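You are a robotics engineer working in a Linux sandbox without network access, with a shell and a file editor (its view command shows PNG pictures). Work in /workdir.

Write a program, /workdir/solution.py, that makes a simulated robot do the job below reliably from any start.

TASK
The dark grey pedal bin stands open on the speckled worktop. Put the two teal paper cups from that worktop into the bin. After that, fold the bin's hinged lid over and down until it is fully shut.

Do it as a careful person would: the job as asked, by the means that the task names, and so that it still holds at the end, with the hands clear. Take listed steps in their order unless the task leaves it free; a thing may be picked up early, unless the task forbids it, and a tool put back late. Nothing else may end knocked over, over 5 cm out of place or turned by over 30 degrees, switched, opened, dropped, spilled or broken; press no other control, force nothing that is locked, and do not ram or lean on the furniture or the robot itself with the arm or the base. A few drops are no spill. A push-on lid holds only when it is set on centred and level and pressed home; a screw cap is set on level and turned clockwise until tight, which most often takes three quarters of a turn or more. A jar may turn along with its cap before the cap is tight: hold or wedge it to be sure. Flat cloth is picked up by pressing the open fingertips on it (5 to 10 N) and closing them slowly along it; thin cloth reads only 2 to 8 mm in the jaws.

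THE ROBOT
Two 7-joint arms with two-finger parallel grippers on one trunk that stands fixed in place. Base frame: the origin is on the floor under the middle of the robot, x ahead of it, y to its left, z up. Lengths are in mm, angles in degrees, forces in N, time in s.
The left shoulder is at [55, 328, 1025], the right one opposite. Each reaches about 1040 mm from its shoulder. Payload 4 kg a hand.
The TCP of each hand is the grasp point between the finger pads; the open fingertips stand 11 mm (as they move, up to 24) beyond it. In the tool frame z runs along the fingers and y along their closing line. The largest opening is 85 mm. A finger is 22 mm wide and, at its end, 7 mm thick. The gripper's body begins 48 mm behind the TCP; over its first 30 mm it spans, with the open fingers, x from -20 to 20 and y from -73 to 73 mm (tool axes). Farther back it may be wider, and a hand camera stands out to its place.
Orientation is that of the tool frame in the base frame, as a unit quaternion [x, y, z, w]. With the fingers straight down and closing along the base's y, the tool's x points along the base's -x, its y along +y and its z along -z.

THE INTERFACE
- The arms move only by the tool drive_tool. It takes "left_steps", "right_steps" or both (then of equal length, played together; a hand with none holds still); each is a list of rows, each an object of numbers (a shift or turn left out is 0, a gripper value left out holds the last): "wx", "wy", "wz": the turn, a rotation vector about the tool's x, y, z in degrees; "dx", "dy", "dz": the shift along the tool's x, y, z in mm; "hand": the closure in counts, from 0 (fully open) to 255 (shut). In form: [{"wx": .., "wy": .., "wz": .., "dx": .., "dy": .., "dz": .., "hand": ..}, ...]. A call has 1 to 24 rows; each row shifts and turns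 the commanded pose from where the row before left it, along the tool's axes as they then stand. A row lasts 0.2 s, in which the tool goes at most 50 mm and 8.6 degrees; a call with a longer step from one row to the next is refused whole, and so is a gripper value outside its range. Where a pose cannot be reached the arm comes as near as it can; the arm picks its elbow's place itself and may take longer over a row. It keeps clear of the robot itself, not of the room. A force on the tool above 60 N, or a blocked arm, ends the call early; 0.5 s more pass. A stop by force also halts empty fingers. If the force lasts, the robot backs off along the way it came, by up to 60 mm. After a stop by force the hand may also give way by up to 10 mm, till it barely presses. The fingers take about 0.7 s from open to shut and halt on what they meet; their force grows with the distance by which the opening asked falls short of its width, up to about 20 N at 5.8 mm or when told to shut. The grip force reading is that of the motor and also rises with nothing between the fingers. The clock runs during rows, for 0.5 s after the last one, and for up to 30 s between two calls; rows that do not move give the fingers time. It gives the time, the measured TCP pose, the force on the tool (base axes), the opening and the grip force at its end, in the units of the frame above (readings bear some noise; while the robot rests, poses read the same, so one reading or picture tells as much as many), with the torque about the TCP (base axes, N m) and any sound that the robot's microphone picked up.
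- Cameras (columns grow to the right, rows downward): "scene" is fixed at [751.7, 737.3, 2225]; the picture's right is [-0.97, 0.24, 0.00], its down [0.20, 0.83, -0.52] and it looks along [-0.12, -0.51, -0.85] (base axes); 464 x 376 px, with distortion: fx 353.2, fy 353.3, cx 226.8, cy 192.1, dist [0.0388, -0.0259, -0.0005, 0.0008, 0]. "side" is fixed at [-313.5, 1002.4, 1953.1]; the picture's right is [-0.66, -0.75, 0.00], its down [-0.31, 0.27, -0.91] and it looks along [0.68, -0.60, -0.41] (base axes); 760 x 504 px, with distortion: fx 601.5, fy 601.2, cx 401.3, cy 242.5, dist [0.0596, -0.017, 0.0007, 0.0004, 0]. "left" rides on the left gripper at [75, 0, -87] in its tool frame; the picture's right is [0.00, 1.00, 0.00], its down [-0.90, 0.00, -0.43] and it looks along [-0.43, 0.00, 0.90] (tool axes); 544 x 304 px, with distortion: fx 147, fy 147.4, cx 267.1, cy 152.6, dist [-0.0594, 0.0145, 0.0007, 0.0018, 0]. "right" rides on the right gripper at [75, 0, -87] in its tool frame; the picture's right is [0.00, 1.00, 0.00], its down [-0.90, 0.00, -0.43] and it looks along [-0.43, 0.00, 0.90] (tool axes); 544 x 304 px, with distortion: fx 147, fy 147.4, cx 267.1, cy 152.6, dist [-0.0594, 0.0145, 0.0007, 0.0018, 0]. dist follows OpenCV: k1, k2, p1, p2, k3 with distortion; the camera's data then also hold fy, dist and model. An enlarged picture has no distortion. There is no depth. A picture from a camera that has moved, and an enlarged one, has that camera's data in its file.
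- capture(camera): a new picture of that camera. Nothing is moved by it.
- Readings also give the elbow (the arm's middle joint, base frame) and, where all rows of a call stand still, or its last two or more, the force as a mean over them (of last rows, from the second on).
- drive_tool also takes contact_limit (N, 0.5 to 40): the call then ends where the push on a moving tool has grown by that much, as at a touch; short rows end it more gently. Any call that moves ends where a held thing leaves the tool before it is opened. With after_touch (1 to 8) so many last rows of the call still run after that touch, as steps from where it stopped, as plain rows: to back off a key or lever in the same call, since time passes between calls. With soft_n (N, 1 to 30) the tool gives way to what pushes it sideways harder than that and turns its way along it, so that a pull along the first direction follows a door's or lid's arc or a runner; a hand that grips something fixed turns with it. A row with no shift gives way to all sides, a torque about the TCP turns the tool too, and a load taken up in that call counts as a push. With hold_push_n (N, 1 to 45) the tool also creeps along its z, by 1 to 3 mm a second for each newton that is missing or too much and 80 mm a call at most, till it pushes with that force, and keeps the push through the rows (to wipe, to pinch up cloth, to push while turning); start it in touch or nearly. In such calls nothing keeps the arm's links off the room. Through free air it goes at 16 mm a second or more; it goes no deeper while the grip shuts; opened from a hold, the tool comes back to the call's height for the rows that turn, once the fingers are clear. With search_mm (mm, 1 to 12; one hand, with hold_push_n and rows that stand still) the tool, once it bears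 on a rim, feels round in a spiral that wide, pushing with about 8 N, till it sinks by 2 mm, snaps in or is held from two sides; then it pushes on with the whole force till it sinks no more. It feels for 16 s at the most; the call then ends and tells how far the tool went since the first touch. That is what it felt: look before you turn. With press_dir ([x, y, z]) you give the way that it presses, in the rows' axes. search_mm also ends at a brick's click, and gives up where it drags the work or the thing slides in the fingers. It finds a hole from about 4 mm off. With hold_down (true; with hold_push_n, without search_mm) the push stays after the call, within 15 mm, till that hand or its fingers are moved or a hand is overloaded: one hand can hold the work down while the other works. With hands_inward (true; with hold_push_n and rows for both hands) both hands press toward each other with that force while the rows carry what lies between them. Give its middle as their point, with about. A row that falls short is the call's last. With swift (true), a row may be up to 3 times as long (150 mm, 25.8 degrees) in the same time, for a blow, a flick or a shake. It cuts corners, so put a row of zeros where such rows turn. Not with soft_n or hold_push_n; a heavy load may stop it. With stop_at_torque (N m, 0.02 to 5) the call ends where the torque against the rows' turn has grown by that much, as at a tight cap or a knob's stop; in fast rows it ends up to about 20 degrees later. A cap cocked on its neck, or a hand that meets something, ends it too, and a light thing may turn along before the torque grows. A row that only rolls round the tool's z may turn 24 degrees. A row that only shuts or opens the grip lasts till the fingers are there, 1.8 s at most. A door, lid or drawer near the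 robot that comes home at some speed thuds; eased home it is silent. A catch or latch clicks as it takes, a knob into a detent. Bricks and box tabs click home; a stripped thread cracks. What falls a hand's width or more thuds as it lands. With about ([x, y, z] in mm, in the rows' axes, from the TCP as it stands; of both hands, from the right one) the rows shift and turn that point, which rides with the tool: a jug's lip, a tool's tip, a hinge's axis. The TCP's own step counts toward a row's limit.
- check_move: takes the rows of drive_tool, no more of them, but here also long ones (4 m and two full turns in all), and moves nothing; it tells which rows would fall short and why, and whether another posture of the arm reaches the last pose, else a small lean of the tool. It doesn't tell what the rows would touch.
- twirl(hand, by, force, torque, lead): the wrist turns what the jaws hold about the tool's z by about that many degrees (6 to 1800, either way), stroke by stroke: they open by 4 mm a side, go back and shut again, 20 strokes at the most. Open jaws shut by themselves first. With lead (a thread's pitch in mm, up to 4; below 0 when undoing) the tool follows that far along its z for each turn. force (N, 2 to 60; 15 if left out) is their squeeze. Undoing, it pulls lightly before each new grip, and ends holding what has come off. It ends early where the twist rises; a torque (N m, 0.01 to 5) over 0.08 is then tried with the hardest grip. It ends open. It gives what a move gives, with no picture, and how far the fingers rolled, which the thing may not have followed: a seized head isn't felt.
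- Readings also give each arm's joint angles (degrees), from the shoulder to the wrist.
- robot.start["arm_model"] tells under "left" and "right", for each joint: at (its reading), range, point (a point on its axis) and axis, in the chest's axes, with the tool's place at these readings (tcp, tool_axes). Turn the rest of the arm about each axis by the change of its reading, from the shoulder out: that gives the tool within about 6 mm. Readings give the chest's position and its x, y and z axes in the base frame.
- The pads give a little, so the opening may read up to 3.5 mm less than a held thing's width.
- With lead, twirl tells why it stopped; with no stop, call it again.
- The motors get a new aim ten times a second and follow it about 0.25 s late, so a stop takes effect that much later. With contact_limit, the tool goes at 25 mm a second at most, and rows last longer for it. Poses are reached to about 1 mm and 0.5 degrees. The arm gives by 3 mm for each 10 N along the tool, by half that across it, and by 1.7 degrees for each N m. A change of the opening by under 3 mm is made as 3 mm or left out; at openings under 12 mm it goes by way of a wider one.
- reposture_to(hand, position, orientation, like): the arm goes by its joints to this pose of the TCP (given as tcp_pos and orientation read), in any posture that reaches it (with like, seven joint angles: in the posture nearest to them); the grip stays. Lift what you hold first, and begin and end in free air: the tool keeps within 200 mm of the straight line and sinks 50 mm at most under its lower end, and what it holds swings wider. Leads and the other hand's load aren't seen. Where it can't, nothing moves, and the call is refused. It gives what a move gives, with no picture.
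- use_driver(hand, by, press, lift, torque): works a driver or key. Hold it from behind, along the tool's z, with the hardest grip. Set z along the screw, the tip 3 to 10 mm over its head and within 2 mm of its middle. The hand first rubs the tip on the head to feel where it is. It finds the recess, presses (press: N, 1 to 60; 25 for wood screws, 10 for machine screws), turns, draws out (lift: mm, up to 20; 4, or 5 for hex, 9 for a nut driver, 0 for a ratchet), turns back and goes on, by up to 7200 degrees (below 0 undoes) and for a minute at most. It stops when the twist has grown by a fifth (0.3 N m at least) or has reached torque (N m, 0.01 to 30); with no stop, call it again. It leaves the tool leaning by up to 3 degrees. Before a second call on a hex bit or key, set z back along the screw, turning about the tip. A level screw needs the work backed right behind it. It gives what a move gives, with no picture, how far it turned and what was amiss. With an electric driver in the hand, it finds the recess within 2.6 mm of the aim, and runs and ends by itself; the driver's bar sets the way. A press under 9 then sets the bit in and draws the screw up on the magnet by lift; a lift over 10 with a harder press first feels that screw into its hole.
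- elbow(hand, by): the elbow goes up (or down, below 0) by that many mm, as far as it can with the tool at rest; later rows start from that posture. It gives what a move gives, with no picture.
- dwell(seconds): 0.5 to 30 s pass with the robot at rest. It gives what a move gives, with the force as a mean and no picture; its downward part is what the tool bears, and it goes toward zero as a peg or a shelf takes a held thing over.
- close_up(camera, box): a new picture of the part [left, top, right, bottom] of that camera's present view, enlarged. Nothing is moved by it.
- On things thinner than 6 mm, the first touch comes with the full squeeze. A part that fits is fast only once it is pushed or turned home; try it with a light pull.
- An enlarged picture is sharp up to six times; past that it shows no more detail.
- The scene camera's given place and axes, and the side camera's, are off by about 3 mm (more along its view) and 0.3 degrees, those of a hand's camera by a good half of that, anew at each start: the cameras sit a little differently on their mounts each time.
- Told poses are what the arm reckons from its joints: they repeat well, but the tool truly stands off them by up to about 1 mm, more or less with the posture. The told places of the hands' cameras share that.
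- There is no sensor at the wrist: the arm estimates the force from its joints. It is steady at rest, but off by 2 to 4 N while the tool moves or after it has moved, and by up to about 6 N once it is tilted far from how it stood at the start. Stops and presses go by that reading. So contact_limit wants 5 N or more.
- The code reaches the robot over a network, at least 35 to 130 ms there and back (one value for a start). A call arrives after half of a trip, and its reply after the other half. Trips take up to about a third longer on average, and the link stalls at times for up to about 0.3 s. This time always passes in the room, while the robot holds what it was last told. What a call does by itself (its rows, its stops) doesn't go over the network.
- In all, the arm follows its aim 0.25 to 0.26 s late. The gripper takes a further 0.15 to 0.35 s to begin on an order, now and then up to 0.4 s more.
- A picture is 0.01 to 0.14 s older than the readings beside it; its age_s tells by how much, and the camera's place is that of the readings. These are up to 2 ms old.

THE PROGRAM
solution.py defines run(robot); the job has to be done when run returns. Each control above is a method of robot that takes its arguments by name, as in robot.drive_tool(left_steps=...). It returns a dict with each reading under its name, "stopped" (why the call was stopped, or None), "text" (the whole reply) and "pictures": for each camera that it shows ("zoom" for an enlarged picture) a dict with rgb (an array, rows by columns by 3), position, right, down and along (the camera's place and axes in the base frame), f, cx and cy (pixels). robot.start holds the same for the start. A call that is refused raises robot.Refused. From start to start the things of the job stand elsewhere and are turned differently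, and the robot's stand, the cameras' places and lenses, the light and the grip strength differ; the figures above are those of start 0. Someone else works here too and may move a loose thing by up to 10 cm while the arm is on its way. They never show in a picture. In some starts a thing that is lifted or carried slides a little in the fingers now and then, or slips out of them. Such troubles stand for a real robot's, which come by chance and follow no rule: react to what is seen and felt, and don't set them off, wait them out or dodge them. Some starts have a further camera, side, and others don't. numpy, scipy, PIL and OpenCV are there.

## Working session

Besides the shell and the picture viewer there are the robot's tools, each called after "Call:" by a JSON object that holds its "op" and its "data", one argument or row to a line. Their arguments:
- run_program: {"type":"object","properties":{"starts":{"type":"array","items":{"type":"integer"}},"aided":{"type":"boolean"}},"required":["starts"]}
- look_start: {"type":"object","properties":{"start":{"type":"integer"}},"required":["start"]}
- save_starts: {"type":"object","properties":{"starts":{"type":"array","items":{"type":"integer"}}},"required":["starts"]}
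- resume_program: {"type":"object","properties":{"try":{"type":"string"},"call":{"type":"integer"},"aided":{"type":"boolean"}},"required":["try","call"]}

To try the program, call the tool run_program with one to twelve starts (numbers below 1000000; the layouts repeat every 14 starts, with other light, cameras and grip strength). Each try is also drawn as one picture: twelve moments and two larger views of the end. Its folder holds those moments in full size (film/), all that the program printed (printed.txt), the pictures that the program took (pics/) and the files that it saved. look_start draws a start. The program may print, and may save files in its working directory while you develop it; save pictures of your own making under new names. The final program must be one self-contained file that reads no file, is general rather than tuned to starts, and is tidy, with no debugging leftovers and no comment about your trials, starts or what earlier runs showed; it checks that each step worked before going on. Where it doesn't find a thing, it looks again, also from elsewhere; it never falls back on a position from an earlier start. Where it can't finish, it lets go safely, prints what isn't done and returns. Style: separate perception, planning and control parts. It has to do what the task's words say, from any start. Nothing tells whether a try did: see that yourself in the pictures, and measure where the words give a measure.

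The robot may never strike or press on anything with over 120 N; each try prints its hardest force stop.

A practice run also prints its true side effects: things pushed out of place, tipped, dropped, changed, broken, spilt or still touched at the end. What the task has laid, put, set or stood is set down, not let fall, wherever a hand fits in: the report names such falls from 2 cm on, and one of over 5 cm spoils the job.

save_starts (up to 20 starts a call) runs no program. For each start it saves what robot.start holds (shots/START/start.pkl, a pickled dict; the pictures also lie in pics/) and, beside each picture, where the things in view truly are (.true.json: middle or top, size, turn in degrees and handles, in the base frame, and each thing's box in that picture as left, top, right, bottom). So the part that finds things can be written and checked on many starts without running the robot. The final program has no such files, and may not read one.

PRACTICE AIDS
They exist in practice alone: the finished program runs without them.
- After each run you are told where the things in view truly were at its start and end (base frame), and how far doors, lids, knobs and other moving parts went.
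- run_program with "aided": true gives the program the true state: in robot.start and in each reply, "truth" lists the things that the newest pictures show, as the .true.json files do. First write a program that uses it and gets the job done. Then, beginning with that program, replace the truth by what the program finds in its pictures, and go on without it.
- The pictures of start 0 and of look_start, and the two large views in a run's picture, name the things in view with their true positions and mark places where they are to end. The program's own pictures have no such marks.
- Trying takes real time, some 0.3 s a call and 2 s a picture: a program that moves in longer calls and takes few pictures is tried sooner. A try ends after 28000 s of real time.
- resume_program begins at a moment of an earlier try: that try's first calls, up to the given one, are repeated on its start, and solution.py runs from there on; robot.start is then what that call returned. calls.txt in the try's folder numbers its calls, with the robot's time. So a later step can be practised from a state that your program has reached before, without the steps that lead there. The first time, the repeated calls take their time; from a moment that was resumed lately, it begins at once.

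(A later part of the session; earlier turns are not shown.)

```bash
cd /workdir; mkdir -p dev; cat > dev/montage.py <<'E'
import pickle,sys,cv2,numpy as np
def tile(ims,cols,w,h):
    rows=(len(ims)+cols-1)//cols
    M=np.zeros((rows*h,cols*w,3),np.uint8)
    for k,im in enumerate(ims):
        s=min(w/im.shape[1],h/im.shape[0]); im=cv2.resize(im,None,fx=s,fy=s,interpolation=cv2.INTER_AREA if s<1 else cv2.INTER_CUBIC)[:h,:w]
        M[k//cols*h:k//cols*h+im.shape[0],k%cols*w:k%cols*w+im.shape[1]]=im
    return M
if __name__=='__main__':
    cam=sys.argv[1]; ims=[]
    for i in map(int,sys.argv[3:]):
        s=pickle.load(open(f'shots/{i}/start.pkl','rb'))
        if cam in s['pictures']:
            im=s['pictures'][cam]['rgb'][...,::-1].copy(); cv2.putText(im,str(i),(5,25),0,0.9,(0,255,255),2); ims.append(im)
    cv2.imwrite(sys.argv[2],tile(ims,3,640,480))
E
python3 dev/montage.py scene dev/m1.png 0 1 2 3 4 5 6 7 8;python3 dev/montage.py scene dev/m2.png 9 10 11 12 13 14 15 16 17
```

```text
(no output)
```

View /workdir/dev/m1.png

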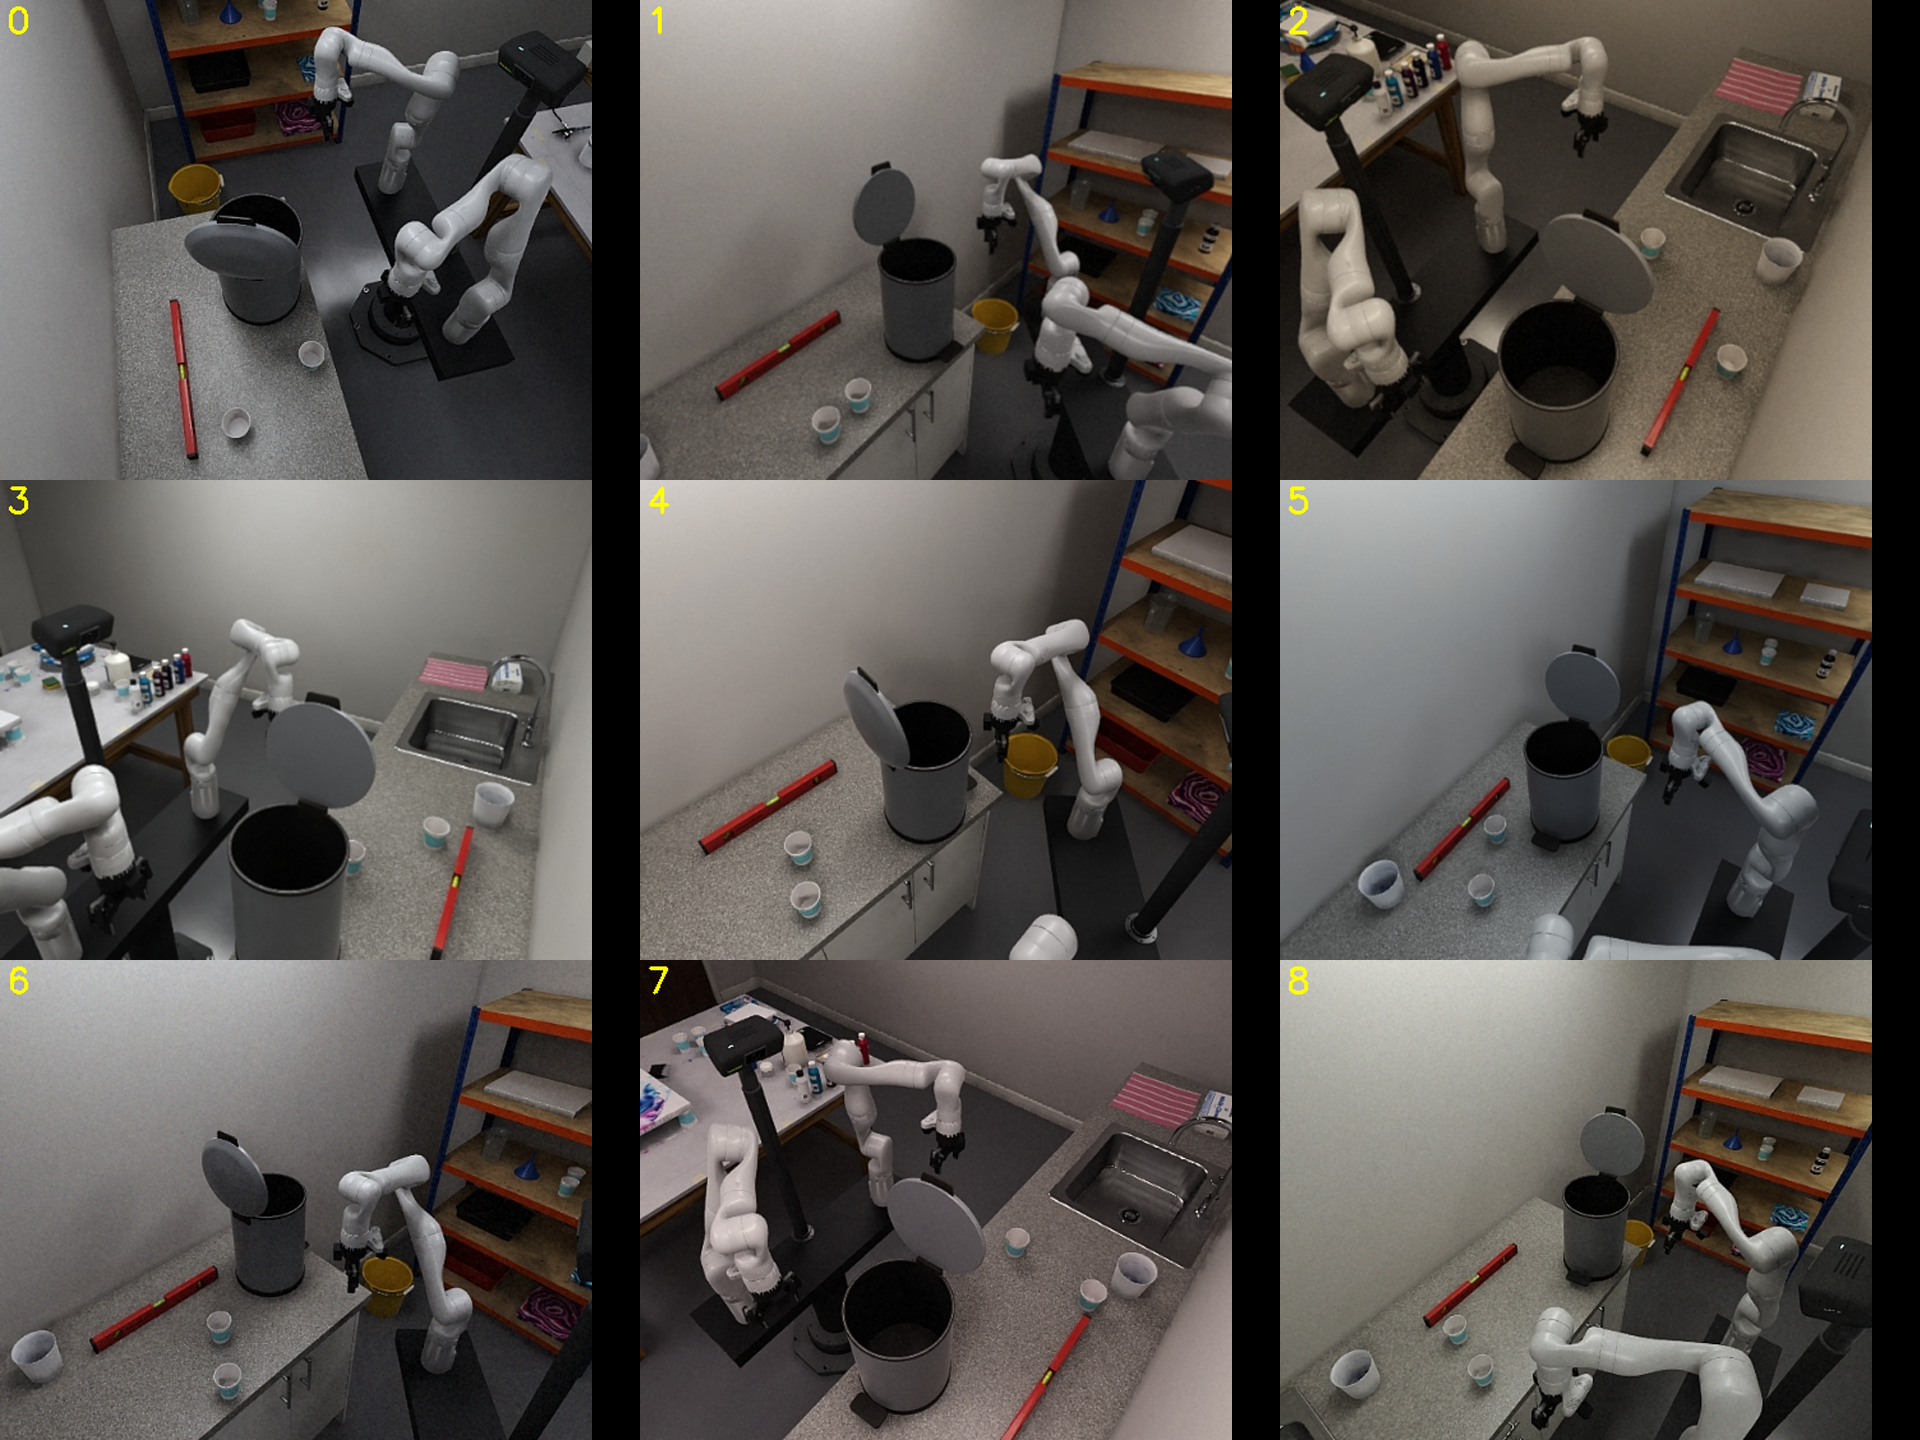

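View /workdir/dev/m2.png

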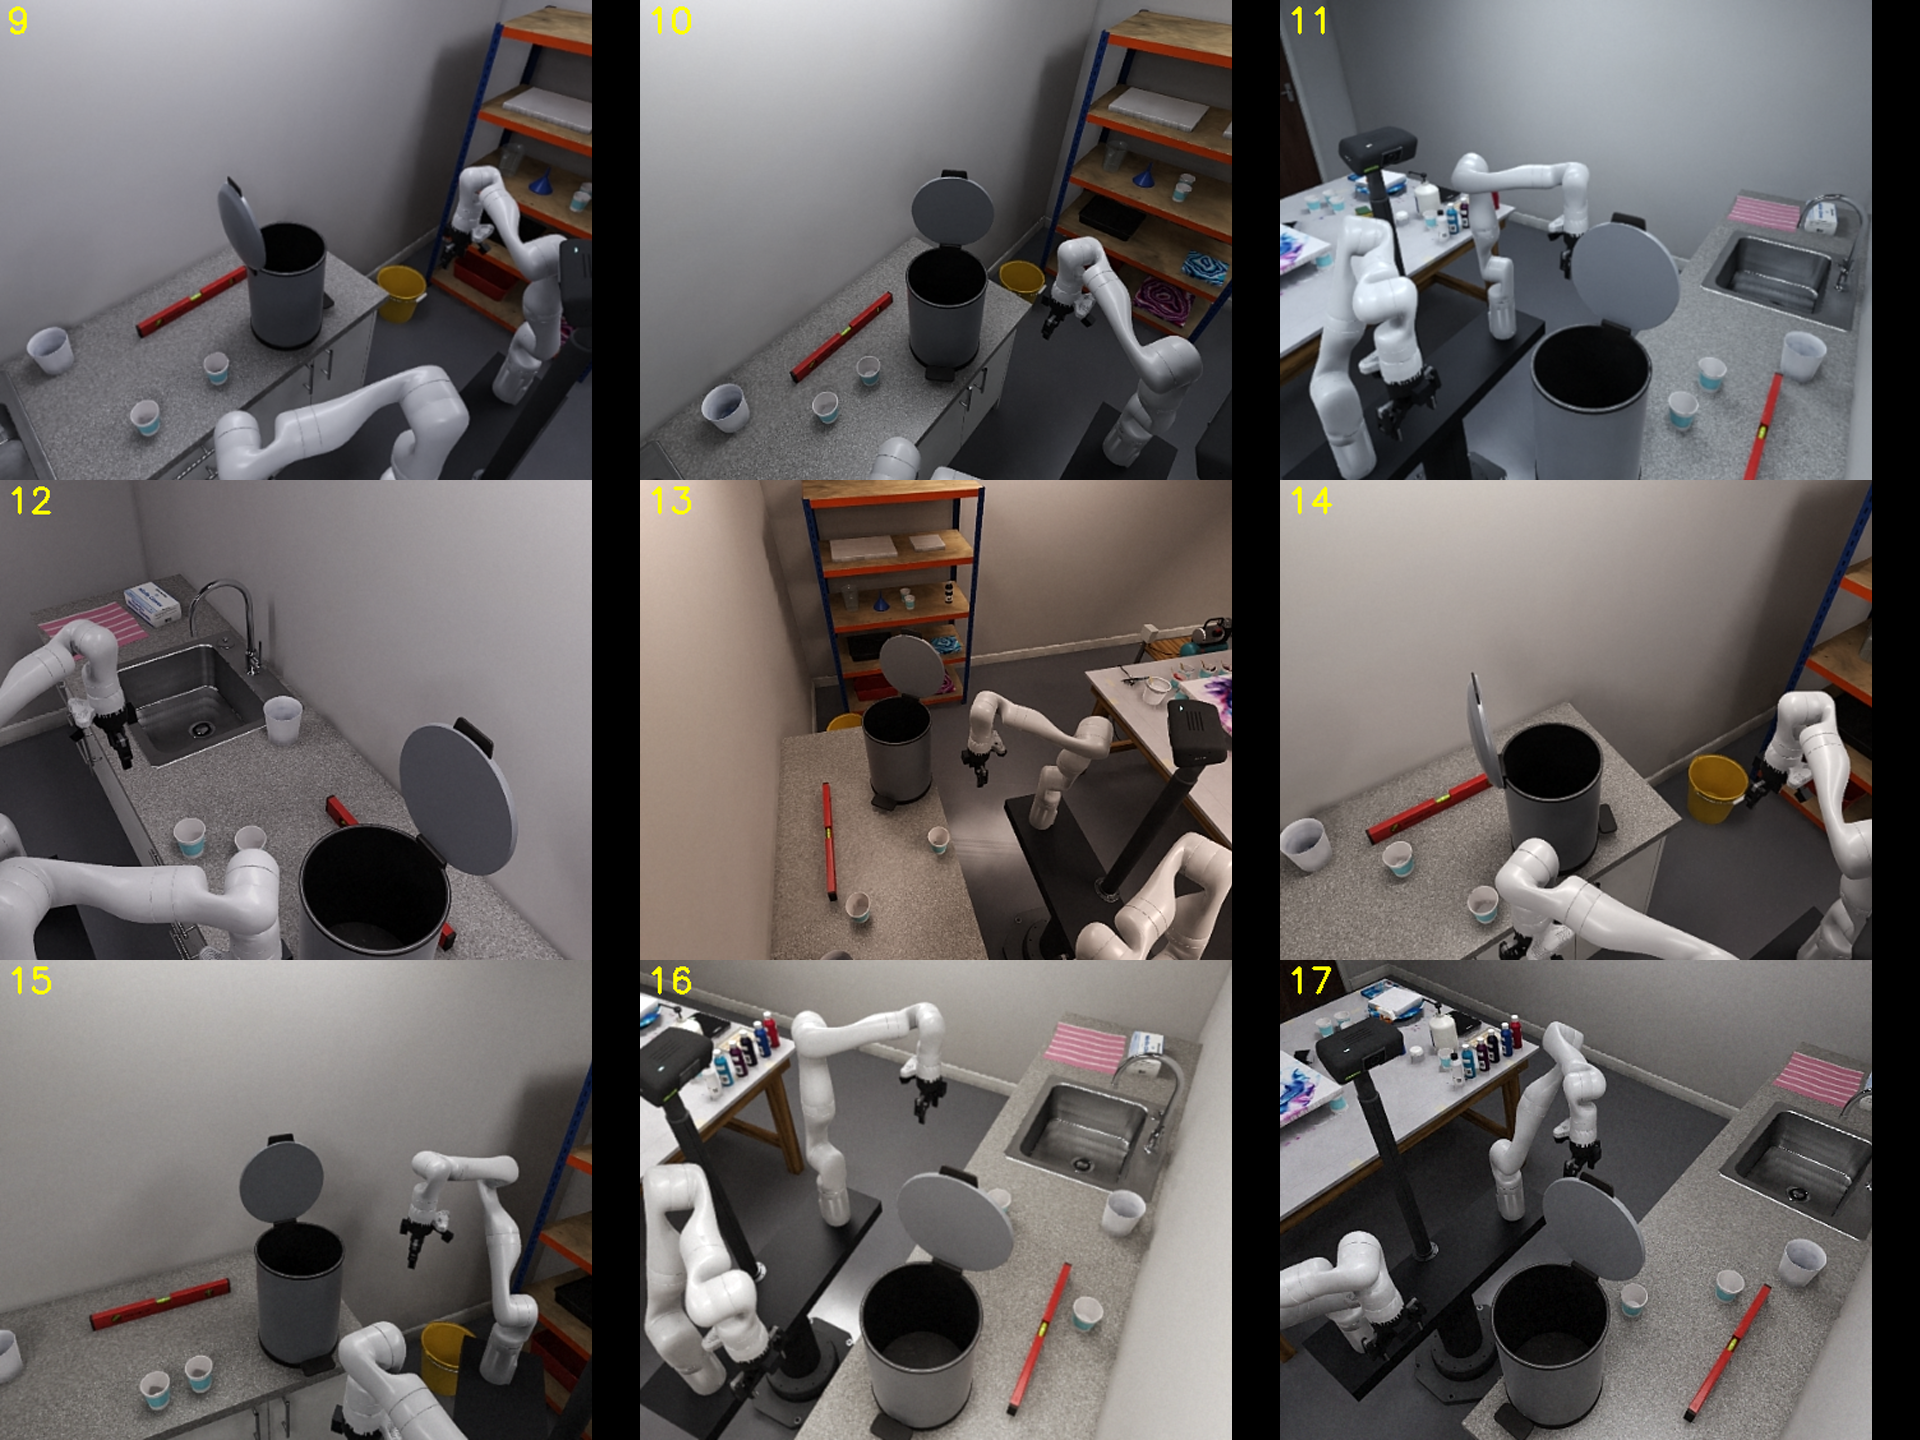

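```bash
cd /workdir; cat > dev/base.py <<'E'
import numpy as np, cv2, pickle, time
from scipy.spatial.transform import Rotation as Rot

def unit(v):
    v=np.asarray(v,float); return v/np.linalg.norm(v)
def pose(rep,h): return np.array(rep[h+'_tcp_pos'],float), Rot.from_quat(rep[h+'_orientation']).as_matrix()
def tool(az,tilt,roll=0):
    """fingers point down, leaning by tilt toward azimuth az; roll 0: camera toward robot/below"""
    R0=np.array([[-1,0,0],[0,1,0],[0,0,-1.]])
    return Rot.from_euler('z',az,degrees=True).as_matrix()@Rot.from_euler('y',-tilt,degrees=True).as_matrix()@R0@Rot.from_euler('z',roll,degrees=True).as_matrix()
class Hand:
    def __init__(s,robot,h):
        s.r=robot; s.h=h; s.last=robot.start; s.p,s.R=pose(robot.start,h)
    def rows(s,wps,mm=40,deg=7):
        p,R=s.p,s.R; rows=[]
        for P,Q in wps:
            P=np.array(P,float)
            rv=Rot.from_matrix(R.T@Q).as_rotvec()
            n=max(1,int(np.ceil(max(np.linalg.norm(P-p)/mm,np.degrees(np.linalg.norm(rv))/deg))))
            d=(P-p)/n
            for k in range(n):
                dl=R.T@d; w=np.degrees(rv/n)
                rows.append(dict(dx=dl[0],dy=dl[1],dz=dl[2],wx=w[0],wy=w[1],wz=w[2]))
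                R=R@Rot.from_rotvec(rv/n).as_matrix(); p=p+d
        return [{k:float(v) for k,v in r.items()} for r in rows],p,R
    def go(s,*wps,mm=40,deg=7,**kw):
        rows,p,R=s.rows(wps,mm,deg)
        for i in range(0,len(rows),24):
            rep=s.r.drive_tool(**{s.h+'_steps':rows[i:i+24]},**kw); s.last=rep
            if rep['stopped']: break
        s.p,s.R=pose(rep,s.h)
        print('go',np.round(p),'->',s.p,'err',np.round(np.linalg.norm(s.p-p),1),np.round(np.degrees(Rot.from_matrix(R.T@s.R).magnitude()),1),'F',rep[s.h+'_ft_force'],'q',rep[s.h+'_joint angles'],'w',rep[s.h+'_gripper_width'],'t',rep['clock'],rep['stopped'])
        return rep
    def grip(s,c,n=1):
        rep=s.r.drive_tool(**{s.h+'_steps':[dict(hand=c)]*n}); s.last=rep
        print('grip',c,rep[s.h+'_gripper_width'],rep[s.h+'_grasp_force'],rep['stopped'],rep['clock'])
        return rep
def project(pic,P):
    d=np.asarray(P,float)-pic['position']; z=d@pic['along']
    x=d@pic['right']/z; y=d@pic['down']/z
    if pic.get('dist') is not None:
        k1,k2,p1,p2,k3=pic['dist']; r2=x*x+y*y; g=1+k1*r2+k2*r2*r2+k3*r2**3
        x,y=x*g+2*p1*x*y+p2*(r2+2*x*x),y*g+p1*(r2+2*y*y)+2*p2*x*y
    return np.stack([pic['cx']+pic['f']*x,pic['cy']+pic.get('fy',pic['f'])*y],-1)
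def zoom(robot,cam,pic,P,rad):
    u,v=project(pic,P); r=pic['f']*rad/((np.array(P)-pic['position'])@pic['along'])
    H,W=pic['rgb'].shape[:2]
    box=[int(max(0,u-r)),int(max(0,v-r)),int(min(W,u+r)),int(min(H,v+r))]
    rep=robot.close_up(camera=cam,box=box); z=rep['pictures']['zoom']
    print('zoom',cam,box,{a:(b.shape if a=='rgb' else b) for a,b in z.items()},rep.get('clock'))
    return z
E
cat > dev/e1.py <<'E'
def run(robot):
    T={}
    for t in robot.start['truth']: T.setdefault(t['name'],[]).append(t)
    b=np.array(T['pedal bin'][0]['centre']); lid=T['pedal bin lid'][0]
    pics=robot.start['pictures']
    for cam in('scene','side'):
        zoom(robot,cam,pics[cam],lid['centre'],190)
        zoom(robot,cam,pics[cam],[b[0],b[1],1150],230)
    c=np.array([563,59,949.])
    zoom(robot,'side',pics['side'],c,80)
    H=Hand(robot,'right')
    az=30
    H.go(([400,-100,1150],tool(az,0)),([c[0],c[1],1060],tool(az,0)))
    print(H.last['text']); print(list(H.last), list(H.last['pictures']))
    robot.capture(camera='right')
    H.go(([c[0],c[1],965],tool(az,0)))
    robot.capture(camera='right')
    for k in (40,50,60,70,80): H.grip(k)
    H.go(([c[0],c[1],1060],tool(az,0)))
    robot.capture(camera='right')
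    H.go(([420,0,1200],tool(az,0)),([450,-100,1380],tool(20,35)),([b[0],b[1],1350],tool(0,40)))
    robot.capture(camera='right')
    H.go(([b[0]+10,b[1],1280],tool(0,30)))
    robot.capture(camera='right');robot.capture(camera='side')
    r=H.grip(0,3); print(r['text'])
    r=robot.capture(camera='right'); print(r['truth'])
    H.go(([b[0],b[1],1350],tool(0,40)))
    r=robot.capture(camera='right')
    r=robot.capture(camera='scene'); print(r['truth'])
E
cat dev/base.py dev/e1.py > solution.py
```

```text
(no output)
```

Call:
{"op": "run_program", "data": {
  "starts": [12],
  "aided": true
}}

```text
start 12: the program ran to its end; ended at 21 s after 26 calls; force stops 0; side effects: spare cup was dropped, not set down; spare paper cup was let fall 30 cm into its place; picture: runs/002_start12/film.png
truly, at the start (base frame, mm): spare paper cup middle [452.0, 155.0, 949.0], turned 89.0 degrees; pedal bin middle [604.0, -316.0, 1082.0], turned -91.0 degrees; spare paper cup middle [563.0, 59.0, 949.0], turned -117.0 degrees; pedal bin lid middle [752.0, -320.0, 1384.0], turned to 94.0 degrees (shut 0.0, open 94.0); pedal middle [454.0, -312.0, 949.0], turned to -0.0 degrees (shut 0.0, open 6.0)
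truly, at the end (base frame, mm): spare paper cup middle [452.0, 155.0, 949.0], turned 89.0 degrees; pedal bin middle [604.0, -316.0, 1082.0], turned -91.0 degrees; spare paper cup middle [564.0, -259.0, 964.0], turned -148.0 degrees; pedal bin lid middle [752.0, -320.0, 1384.0], turned to 94.0 degrees (shut 0.0, open 94.0); pedal middle [454.0, -312.0, 949.0], turned to -0.0 degrees (shut 0.0, open 6.0)
truly, parts that move: pedal bin lid turns from 0 (shut) to 94 (open) degrees: 94 at the start, 94 to 94 on the way, 94 at the end; pedal turns from 0 (shut) to 6 (open) degrees: -0 at the start, -0 to -0 on the way, -0 at the end; top right studio unit drawer slides from 0 (shut) to 475 (open) mm: 0 at the start, 0 to 0 on the way, 0 at the end; second right studio unit drawer slides from 0 (shut) to 475 (open) mm: 0 at the start, 0 to 0 on the way, 0 at the end
ientation: [0.003, 0.965, 0.0, 0.262]
right_ft_force: [0.1, -1.4, 1.0]
right_mean force: [0.1, -1.38, 1.0]
right_ft_torque: [-0.06, 0.19, -0.02]
right_gripper_width: 84.8
right_grasp_force: 0.0
right_joint angles: [-143.2, -24.9, -104.8, 52.7, -39.0, 89.4, -159.6]
right_elbow: [198.8, -210.0, 1404.0]
right joints allow a turn about the tool's z of: [20.0, -350.0]
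chest position: [0.0, 0.0, 1024.6]
chest axes: [[1.0, 0.0, 0.0], [0.0, 1.0, 0.0], [0.0, 0.0, 1.0]]
heard: thud
[{'name': 'spare paper cup', 'centre': [452.0, 155.0, 949.0], 'size': [70.0, 69.0, 78.0], 'yaw': 89.0, 'tilt': 0, 'foot_top_z': [910.0, 988.0]}, {'name': 'pedal bin', 'centre': [604.0, -316.0, 1082.0], 'size': [250.0, 250.0, 345.0], 'yaw': -91.0, 'tilt': 0, 'foot_top_z': [910.0, 1255.0]}, {'name': 'spare paper cup', 'centre': [564.0, -259.0, 964.0], 'size': [70.0, 69.0, 78.0], 'yaw': -148.0, 'tilt': 83, 'foot_top_z': [916.0, 1012.0]}, {'name': 'pedal bin lid', 'centre': [752.0, -320.0, 1384.0], 'handles': [[749.0, -320.0, 1520.0]], 'moves': 'turns', 'axis': [0.02, 1.0, 0.0], 'pivot': [729.0, -319.0, 1259.0], 'now': 94.0, 'shut_open': [0.0, 94.0]}, {'name': 'pedal', 'centre': [454.0, -312.0, 949.0], 'handles': [[451.0, -312.0, 954.0]], 'moves': 'turns', 'axis': [-0.02, -1.0, 0.0], 'pivot': [699.0, -318.0, 946.0], 'now': -0.0, 'shut_open': [0.0, 6.0]}, {'name': 'spirit level', 'centre': [808.0, -133.0, 936.0], 'size': [450.0, 22.0, 52.0], 'yaw': -90.0, 'tilt': 0, 'foot_top_z': [910.0, 962.0]}]
go [ 604. -316. 1350.] -> [ 604.6 -315.3 1350.9] err 1.3 0.2 F [0.2, -0.7, -0.3] q [-137.2, -19.5, -101.4, 50.9, -37.0, 85.4, -161.4] w 84.8 t 20.9 None
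[{'name': 'spare paper cup', 'centre': [452.0, 155.0, 949.0], 'size': [70.0, 69.0, 78.0], 'yaw': 89.0, 'tilt': 0, 'foot_top_z': [910.0, 988.0]}, {'name': 'pedal bin', 'centre': [604.0, -316.0, 1082.0], 'size': [250.0, 250.0, 345.0], 'yaw': -91.0, 'tilt': 0, 'foot_top_z': [910.0, 1255.0]}, {'name': 'spare paper cup', 'centre': [564.0, -259.0, 964.0], 'size': [70.0, 69.0, 78.0], 'yaw': -148.0, 'tilt': 83, 'foot_top_z': [916.0, 1012.0]}, {'name': 'pedal bin lid', 'centre': [752.0, -320.0, 1384.0], 'handles': [[749.0, -320.0, 1520.0]], 'moves': 'turns', 'axis': [0.02, 1.0, 0.0], 'pivot': [729.0, -319.0, 1259.0], 'now': 94.0, 'shut_open': [0.0, 94.0]}, {'name': 'pedal', 'centre': [454.0, -312.0, 949.0], 'handles': [[451.0, -312.0, 954.0]], 'moves': 'turns', 'axis': [-0.02, -1.0, 0.0], 'pivot': [699.0, -318.0, 946.0], 'now': -0.0, 'shut_open': [0.0, 6.0]}]
```

```bash
cd /workdir/runs/002_start12; ls . pics film; cut -c1-400 printed.txt | head -70; head -30 calls.txt | cut -c1-200
```

```text
.:
calls.txt
film
film.png
pics
printed.txt
solution.py

film:
00_0s.png
01_0s.png
02_5s.png
03_5s.png
04_11s.png
05_11s.png
06_17s.png
07_17s.png
08_21s.png
09_21s.png
10_21s.png
11_21s.png

pics:
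000_left.json
000_left.png
000_right.json
000_right.png
000_scene.json
000_scene.png
000_side.json
000_side.png
001_zoom.json
001_zoom.png
002_zoom.json
002_zoom.png
003_zoom.json
003_zoom.png
004_zoom.json
004_zoom.png
005_zoom.json
005_zoom.png
007_right.json
007_right.png
010_right.json
010_right.png
018_right.json
018_right.png
021_right.json
021_right.png
023_right.json
023_right.png
024_side.json
024_side.png
026_right.json
026_right.png
028_right.json
028_right.png
029_scene.json
029_scene.png
zoom scene [262, 155, 447, 340] {'position': array([ 193.3, -731.2, 2101.5]), 'right': array([ 0.8528, -0.5223,  0.    ]), 'down': array([-0.345 , -0.5633, -0.7507]), 'along': array([ 0.3921,  0.6402, -0.6606]), 'f': 963.0, 'cx': -25.0, 'cy': 76.3, 'age_s': 0.07, 'rgb': (380, 464, 3)} None
zoom scene [184, 240, 387, 376] {'position': array([ 193.3, -731.2, 2101.5]), 'right': array([ 0.8528, -0.5223,  0.    ]), 'down': array([-0.345 , -0.5633, -0.7507]), 'along': array([ 0.3921,  0.6402, -0.6606]), 'f': 1071.9, 'cx': 98.2, 'cy': -65.8, 'age_s': 0.074, 'rgb': (380, 464, 3)} None
zoom side [467, 166, 648, 347] {'position': array([-406.1, -956.4, 1928.1]), 'right': array([ 0.684 , -0.7295,  0.    ]), 'down': array([-0.2707, -0.2539, -0.9286]), 'along': array([ 0.6774,  0.6352, -0.3711]), 'f': 1845.3, 'cx': -53.0, 'cy': 213.3, 'age_s': 0.099, 'rgb': (505, 760, 3)} None
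zoom side [398, 270, 619, 490] {'position': array([-406.1, -956.4, 1928.1]), 'right': array([ 0.684 , -0.7295,  0.    ]), 'down': array([-0.2707, -0.2539, -0.9286]), 'along': array([ 0.6774,  0.6352, -0.3711]), 'f': 1528.8, 'cx': 133.8, 'cy': -63.2, 'age_s': 0.122, 'rgb': (505, 760, 3)} None
zoom side [338, 365, 402, 429] {'position': array([-406.1, -956.4, 1928.1]), 'right': array([ 0.684 , -0.7295,  0.    ]), 'down': array([-0.2707, -0.2539, -0.9286]), 'along': array([ 0.6774,  0.6352, -0.3711]), 'f': 5262.4, 'cx': 628.5, 'cy': -972.8, 'age_s': 0.089, 'rgb': (505, 760, 3)} None
go [ 563.   59. 1060.] -> [ 562.8   58.5 1058.8] err 1.3 0.2 F [-0.1, -1.4, 1.0] q [-134.4, -57.5, -109.6, 20.2, -60.2, 114.0, -174.6] w 85.2 t 3.8 None
clock: 3.8
left_tcp_pos: [373.9, 335.3, 1129.6]
left_orientation: [0.0, 1.0, -0.001, 0.001]
left_ft_force: [1.2, -0.8, 0.1]
left_ft_torque: [0.06, 0.25, -0.01]
left_gripper_width: 85.2
left_grasp_force: 0.1
left_joint angles: [-106.6, -14.6, -83.3, 89.8, -14.7, 91.9, -157.0]
left_elbow: [81.9, 219.0, 1429.9]
right_tcp_pos: [562.8, 58.5, 1058.8]
right_orientation: [-0.259, 0.966, -0.002, 0.0]
right_ft_force: [-0.1, -1.4, 1.0]
right_ft_torque: [0.12, 0.0, -0.06]
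right_gripper_width: 85.2
right_grasp_force: 0.1
right_joint angles: [-134.4, -57.5, -109.6, 20.2, -60.2, 114.0, -174.6]
right_elbow: [301.0, -63.9, 1246.2]
right joints allow a turn about the tool's z of: [0.0, -350.0]
chest position: [0.1, 0.0, 1024.6]
chest axes: [[1.0, 0.0, 0.0], [0.0, 1.0, 0.0], [0.0, 0.0, 1.0]]
['stopped', 'text', 'clock', 'left_tcp_pos', 'left_orientation', 'left_ft_force', 'left_ft_torque', 'left_gripper_width', 'left_grasp_force', 'left_joint angles', 'left_elbow', 'right_tcp_pos', 'right_orientation', 'right_ft_force', 'right_ft_torque', 'right_gripper_width', 'right_grasp_force', 'right_joint angles', 'right_elbow', "right joints allow a turn about the tool's z of", 'chest position'
go [563.  59. 965.] -> [563.2  58.8 965.5] err 0.6 0.1 F [-0.2, -1.5, 1.9] q [-125.6, -60.6, -109.2, 42.3, -56.6, 99.9, -164.3] w 85.2 t 5.1 None
grip 40 72.5 0.0 None 6.3
grip 50 68.5 0.7 None 7.6
grip 60 65.5 1.3 None 8.7
grip 70 62.5 2.7 None 9.9
grip 80 59.2 3.7 None 10.8
go [ 563.   59. 1060.] -> [ 562.7   59.1 1060.6] err 0.7 0.0 F [-0.3, -1.5, -0.9] q [-134.8, -57.4, -110.7, 19.5, -59.6, 114.1, -175.1] w 59.2 t 12.2 None
go [ 604. -316. 1350.] -> [ 604.1 -316.2 1348.6] err 1.4 0.3 F [0.0, -0.4, 0.1] q [-136.9, -19.6, -100.6, 51.4, -37.5, 85.4, -160.9] w 59.2 t 16.7 None
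go [ 614. -316. 1280.] -> [ 614.2 -316.3 1279.7] err 0.5 0.5 F [-0.9, -2.3, 1.4] q [-143.2, -24.9, -104.8, 52.8, -38.9, 89.3, -159.6] w 59.2 t 17.8 None
grip 0 84.8 0.0 None 19.7
clock: 19.7
left_tcp_pos: [373.8, 335.2, 1129.6]
left_orientation: [0.0, 1.0, -0.001, 0.001]
left_ft_force: [1.2, 0.3, 0.8]
left_mean force: [1.2, 0.29, 0.76]
left_ft_torque: [-0.09, 0.47, 0.01]
left_gripper_width: 85.2
left_grasp_force: 0.0
left_joint angles: [-106.6, -14.6, -83.4, 89.8, -14.7, 91.9, -157.0]
left_elbow: [81.9, 219.0, 1429.9]
right_tcp_pos: [614.3, -316.0, 1279.6]
right_orientation: [0.003, 0.965, 0.0, 0.262]
right_ft_force: [0.1, -1.4, 1.0]
right_mean force: [0.1, -1.38, 1.0]
right_ft_torque: [-0.06, 0.19, -0.02]
right_gripper_width: 84.8
right_grasp_force: 0.0
right_joint angles: [-143.2, -24.9, -104.8, 52.7, -39.0, 89.4, -159.6]
right_elbow: [198.8, -210.0, 1404.0]
right joints allow a turn about the tool's z of: [20.0, -350.0]
chest position: [0.0, 0.0, 1024.6]
chest axes: [[1.0, 0.0, 0.0], [0.0, 1.0, 0.0], [0.0, 0.0, 1.0]]
heard: thud
[{'name': 'spare paper cup', 'centre': [452.0, 155.0, 949.0], 'size': [70.0, 69.0, 78.0], 'yaw': 89.0, 'tilt': 0, 'foot_top_z': [910.0, 988.0]}, {'name': 'pedal bin', 'centre': [604.0, -316.0, 1082.0], 'size': [250.0, 250.0, 345.0], 'yaw': -91.0, 'tilt': 0, 'foot_top_z': [910.0, 1255.0]}, {'name': 'spare paper cup', 'centre': [564.0, -259.0, 964.0], 'size': [70.0, 69.0, 78.0], 'yaw': -148.0, 'tilt
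go [ 604. -316. 1350.] -> [ 604.6 -315.3 1350.9] err 1.3 0.2 F [0.2, -0.7, -0.3] q [-137.2, -19.5, -101.4, 50.9, -37.0, 85.4, -161.4] w 84.8 t 20.9 None
[{'name': 'spare paper cup', 'centre': [452.0, 155.0, 949.0], 'size': [70.0, 69.0, 78.0], 'yaw': 89.0, 'tilt': 0, 'foot_top_z': [910.0, 988.0]}, {'name': 'pedal bin', 'centre': [604.0, -316.0, 1082.0], 'size': [250.0, 250.0, 345.0], 'yaw': -91.0, 'tilt': 0, 'foot_top_z': [910.0, 1255.0]}, {'name': 'spare paper cup', 'centre': [564.0, -259.0, 964.0], 'size': [70.0, 69.0, 78.0], 'yaw': -148.0, 'tilt
1 0.1 s close_up
2 0.2 s close_up
3 0.2 s close_up
4 0.3 s close_up
5 0.4 s close_up
6 3.8 s drive_tool
7 3.9 s capture
8 5.1 s drive_tool
9 5.1 s capture
10 6.3 s drive_tool
11 7.6 s drive_tool
12 8.7 s drive_tool
13 9.9 s drive_tool
14 10.8 s drive_tool
15 12.2 s drive_tool
16 12.2 s capture
17 16.7 s drive_tool
18 16.8 s capture
19 17.8 s drive_tool
20 17.8 s capture
21 17.9 s capture
22 19.7 s drive_tool
23 19.7 s capture
24 20.9 s drive_tool
25 21.0 s capture
26 21.0 s capture
```

View /workdir/runs/002_start12/film.png

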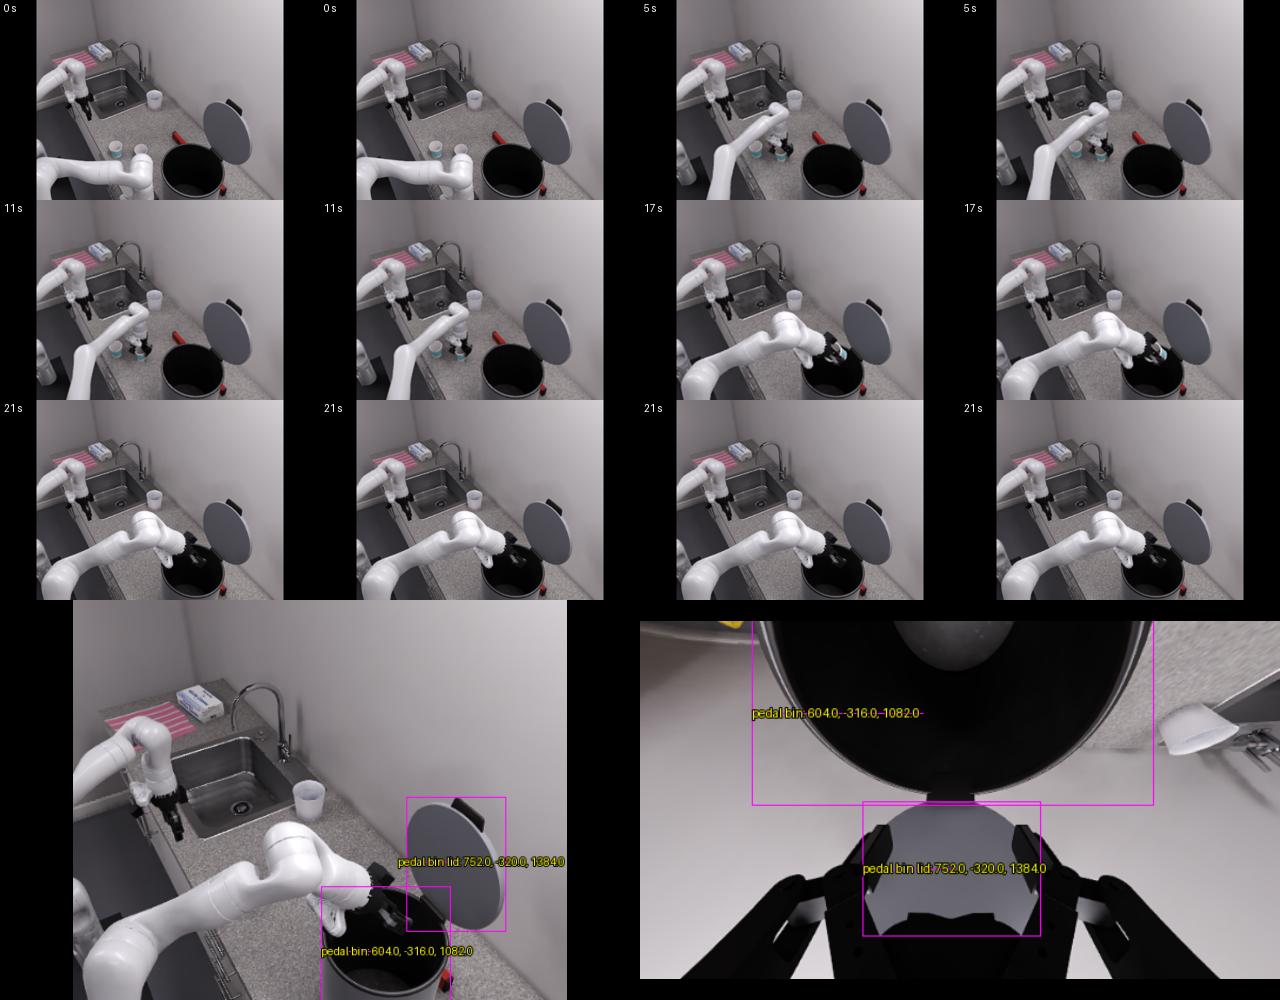

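```bash
cd /workdir; cat > dev/tile.py <<'E'
import sys,cv2
from montage import tile
out,cols,w,h=sys.argv[1],*map(int,sys.argv[2:5])
ims=[]
for f in sys.argv[5:]:
    im=cv2.imread(f); cv2.putText(im,'/'.join(f.split('/')[-3::2])[-34:],(3,14),0,0.45,(0,255,255),1); ims.append(im)
cv2.imwrite(out,tile(ims,cols,w,h))
E
P=runs/002_start12/pics; python3 dev/tile.py dev/m.png 3 640 430 $P/001_zoom.png $P/003_zoom.png $P/004_zoom.png $P/005_zoom.png $P/007_right.png $P/010_right.png $P/018_right.png $P/023_right.png $P/024_side.png
```

```text
(no output)
```

View /workdir/dev/m.png

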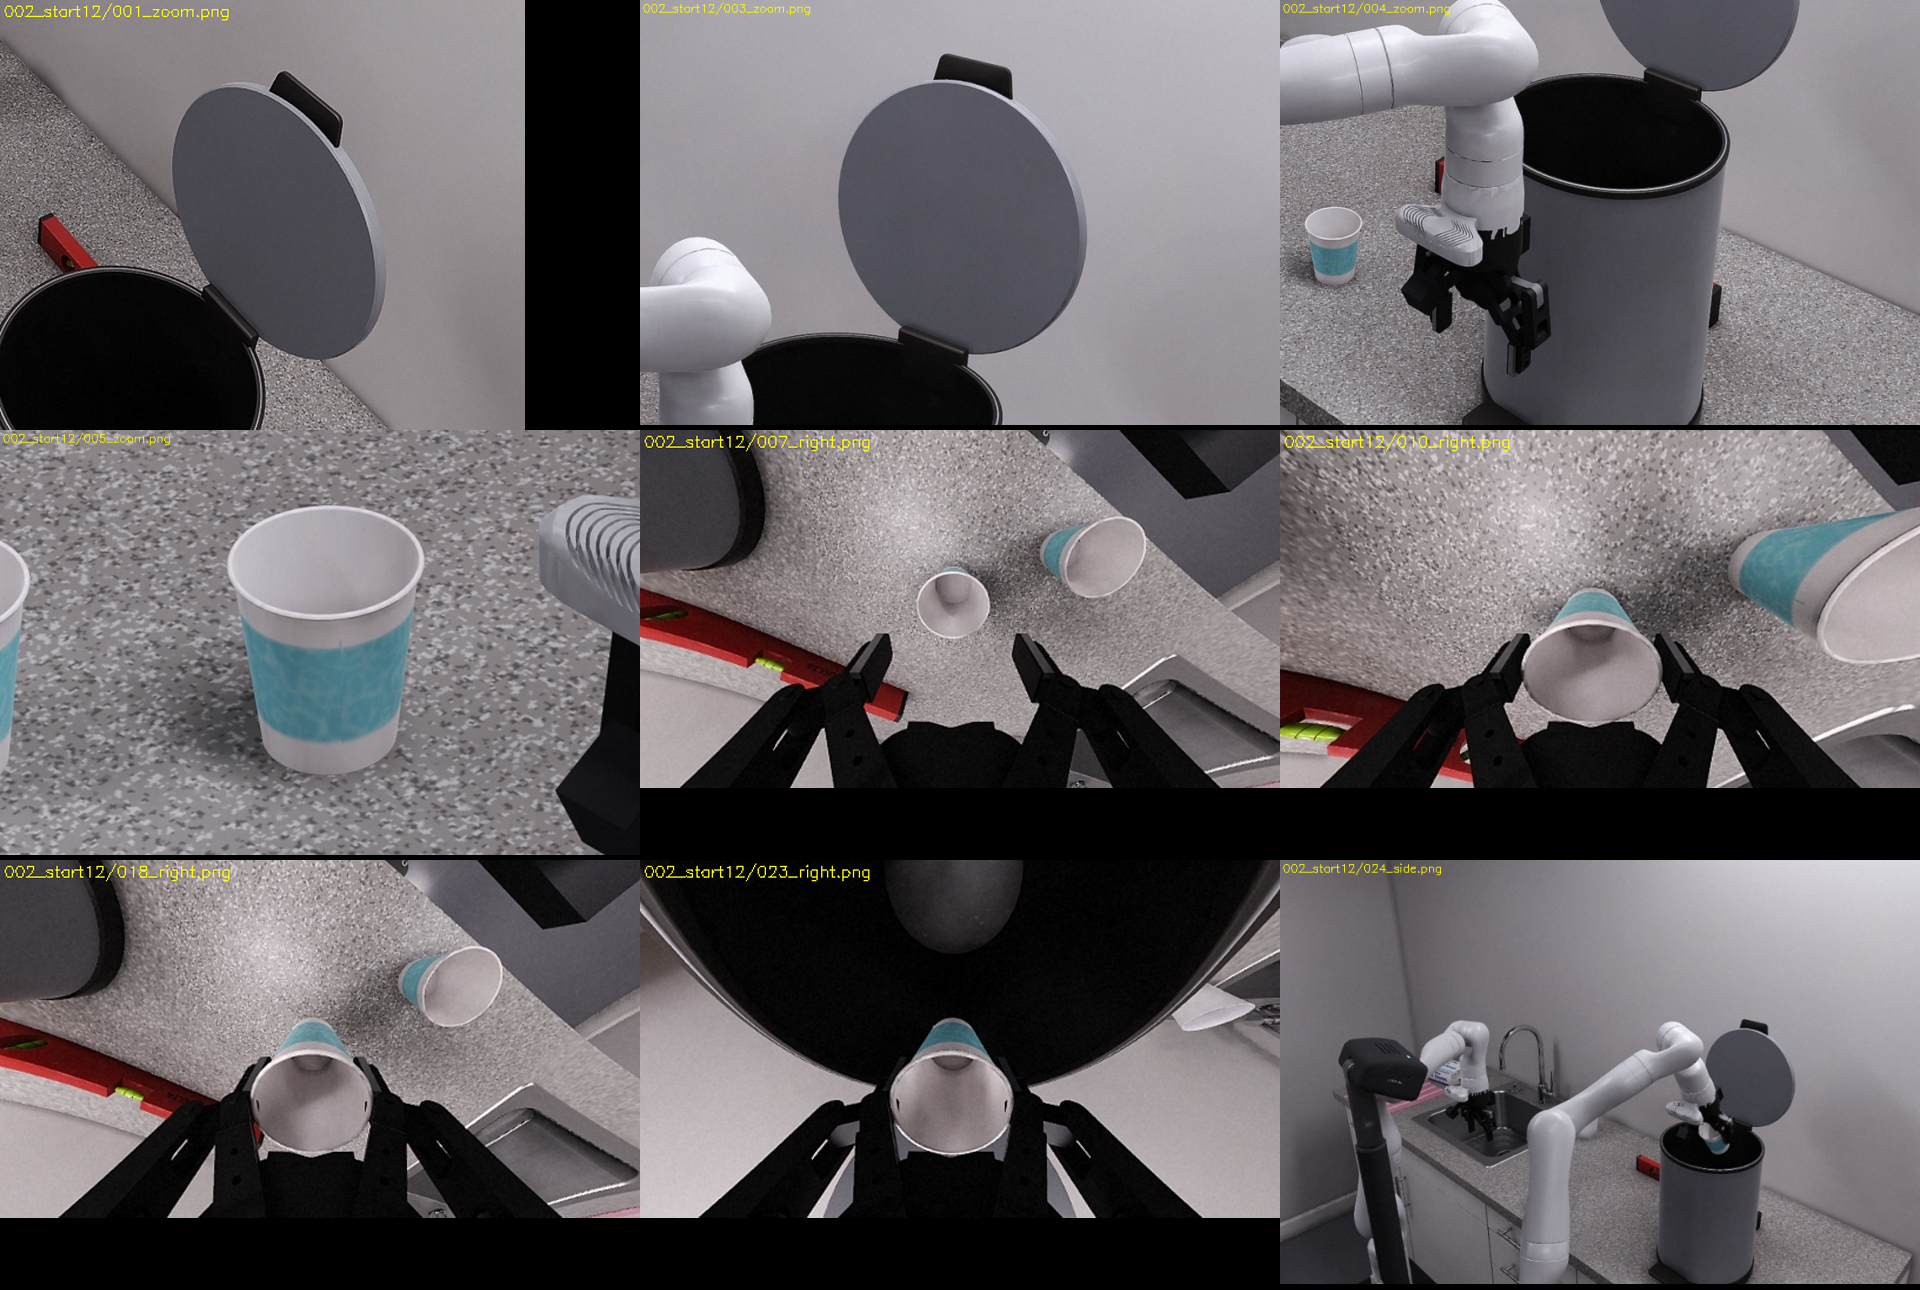

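```bash
cd /workdir; cat > dev/e2.py <<'E'
def lidof(rep):
    for t in rep.get('truth',[]):
        if t['name']=='pedal bin lid': return t
def binof(rep):
    for t in rep.get('truth',[]):
        if t['name']=='pedal bin': return t
def run(robot):
    lid=lidof(robot.start); b=np.array(binof(robot.start)['centre'])
    pv=np.array(lid['pivot']); n=pv-b; n[2]=0; n=unit(n); Z=np.array([0,0,1.])
    H=Hand(robot,'right')
    print(robot.check_move(right_steps=[dict(dx=-100,wy=30)])['text'])
    G=Hand(robot,'left')
    G.grip(255)
    def at(ang,r,off):
        a=np.radians(ang); u=-n*np.cos(a)+Z*np.sin(a); w=n*np.sin(a)+Z*np.cos(a)
        return pv+u*r+w*off
    R=tool(-30,75,0)
    G.go(([400,400,1400],tool(-10,60)),(at(94,220,90),R))
    R=tool(-45,70,0)
    G.go((at(94,220,70),R))
    robot.capture(camera='left')
    for ang in list(range(100,70,-3))+list(range(70,-1,-10)):
        rep=G.go((at(ang,220,38),tool(-45,70 if ang>60 else 70-(60-ang)/2,0)),contact_limit=25)
        rep=robot.capture(camera='scene'); print('   LID',ang,lidof(rep)['now'],binof(rep)['centre'],binof(rep)['tilt'],[l for l in G.last['text'].split('\n') if 'heard' in l])
    robot.dwell(seconds=3)
    G.go((at(0,220,150),tool(-45,50)))
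    rep=robot.capture(camera='scene'); print(lidof(rep))
    for cam in('scene','side'):
        zoom(robot,cam,robot.start['pictures'][cam],[b[0],b[1],1250],200)
E
cat dev/base.py dev/e2.py > solution.py
```

```text
(no output)
```

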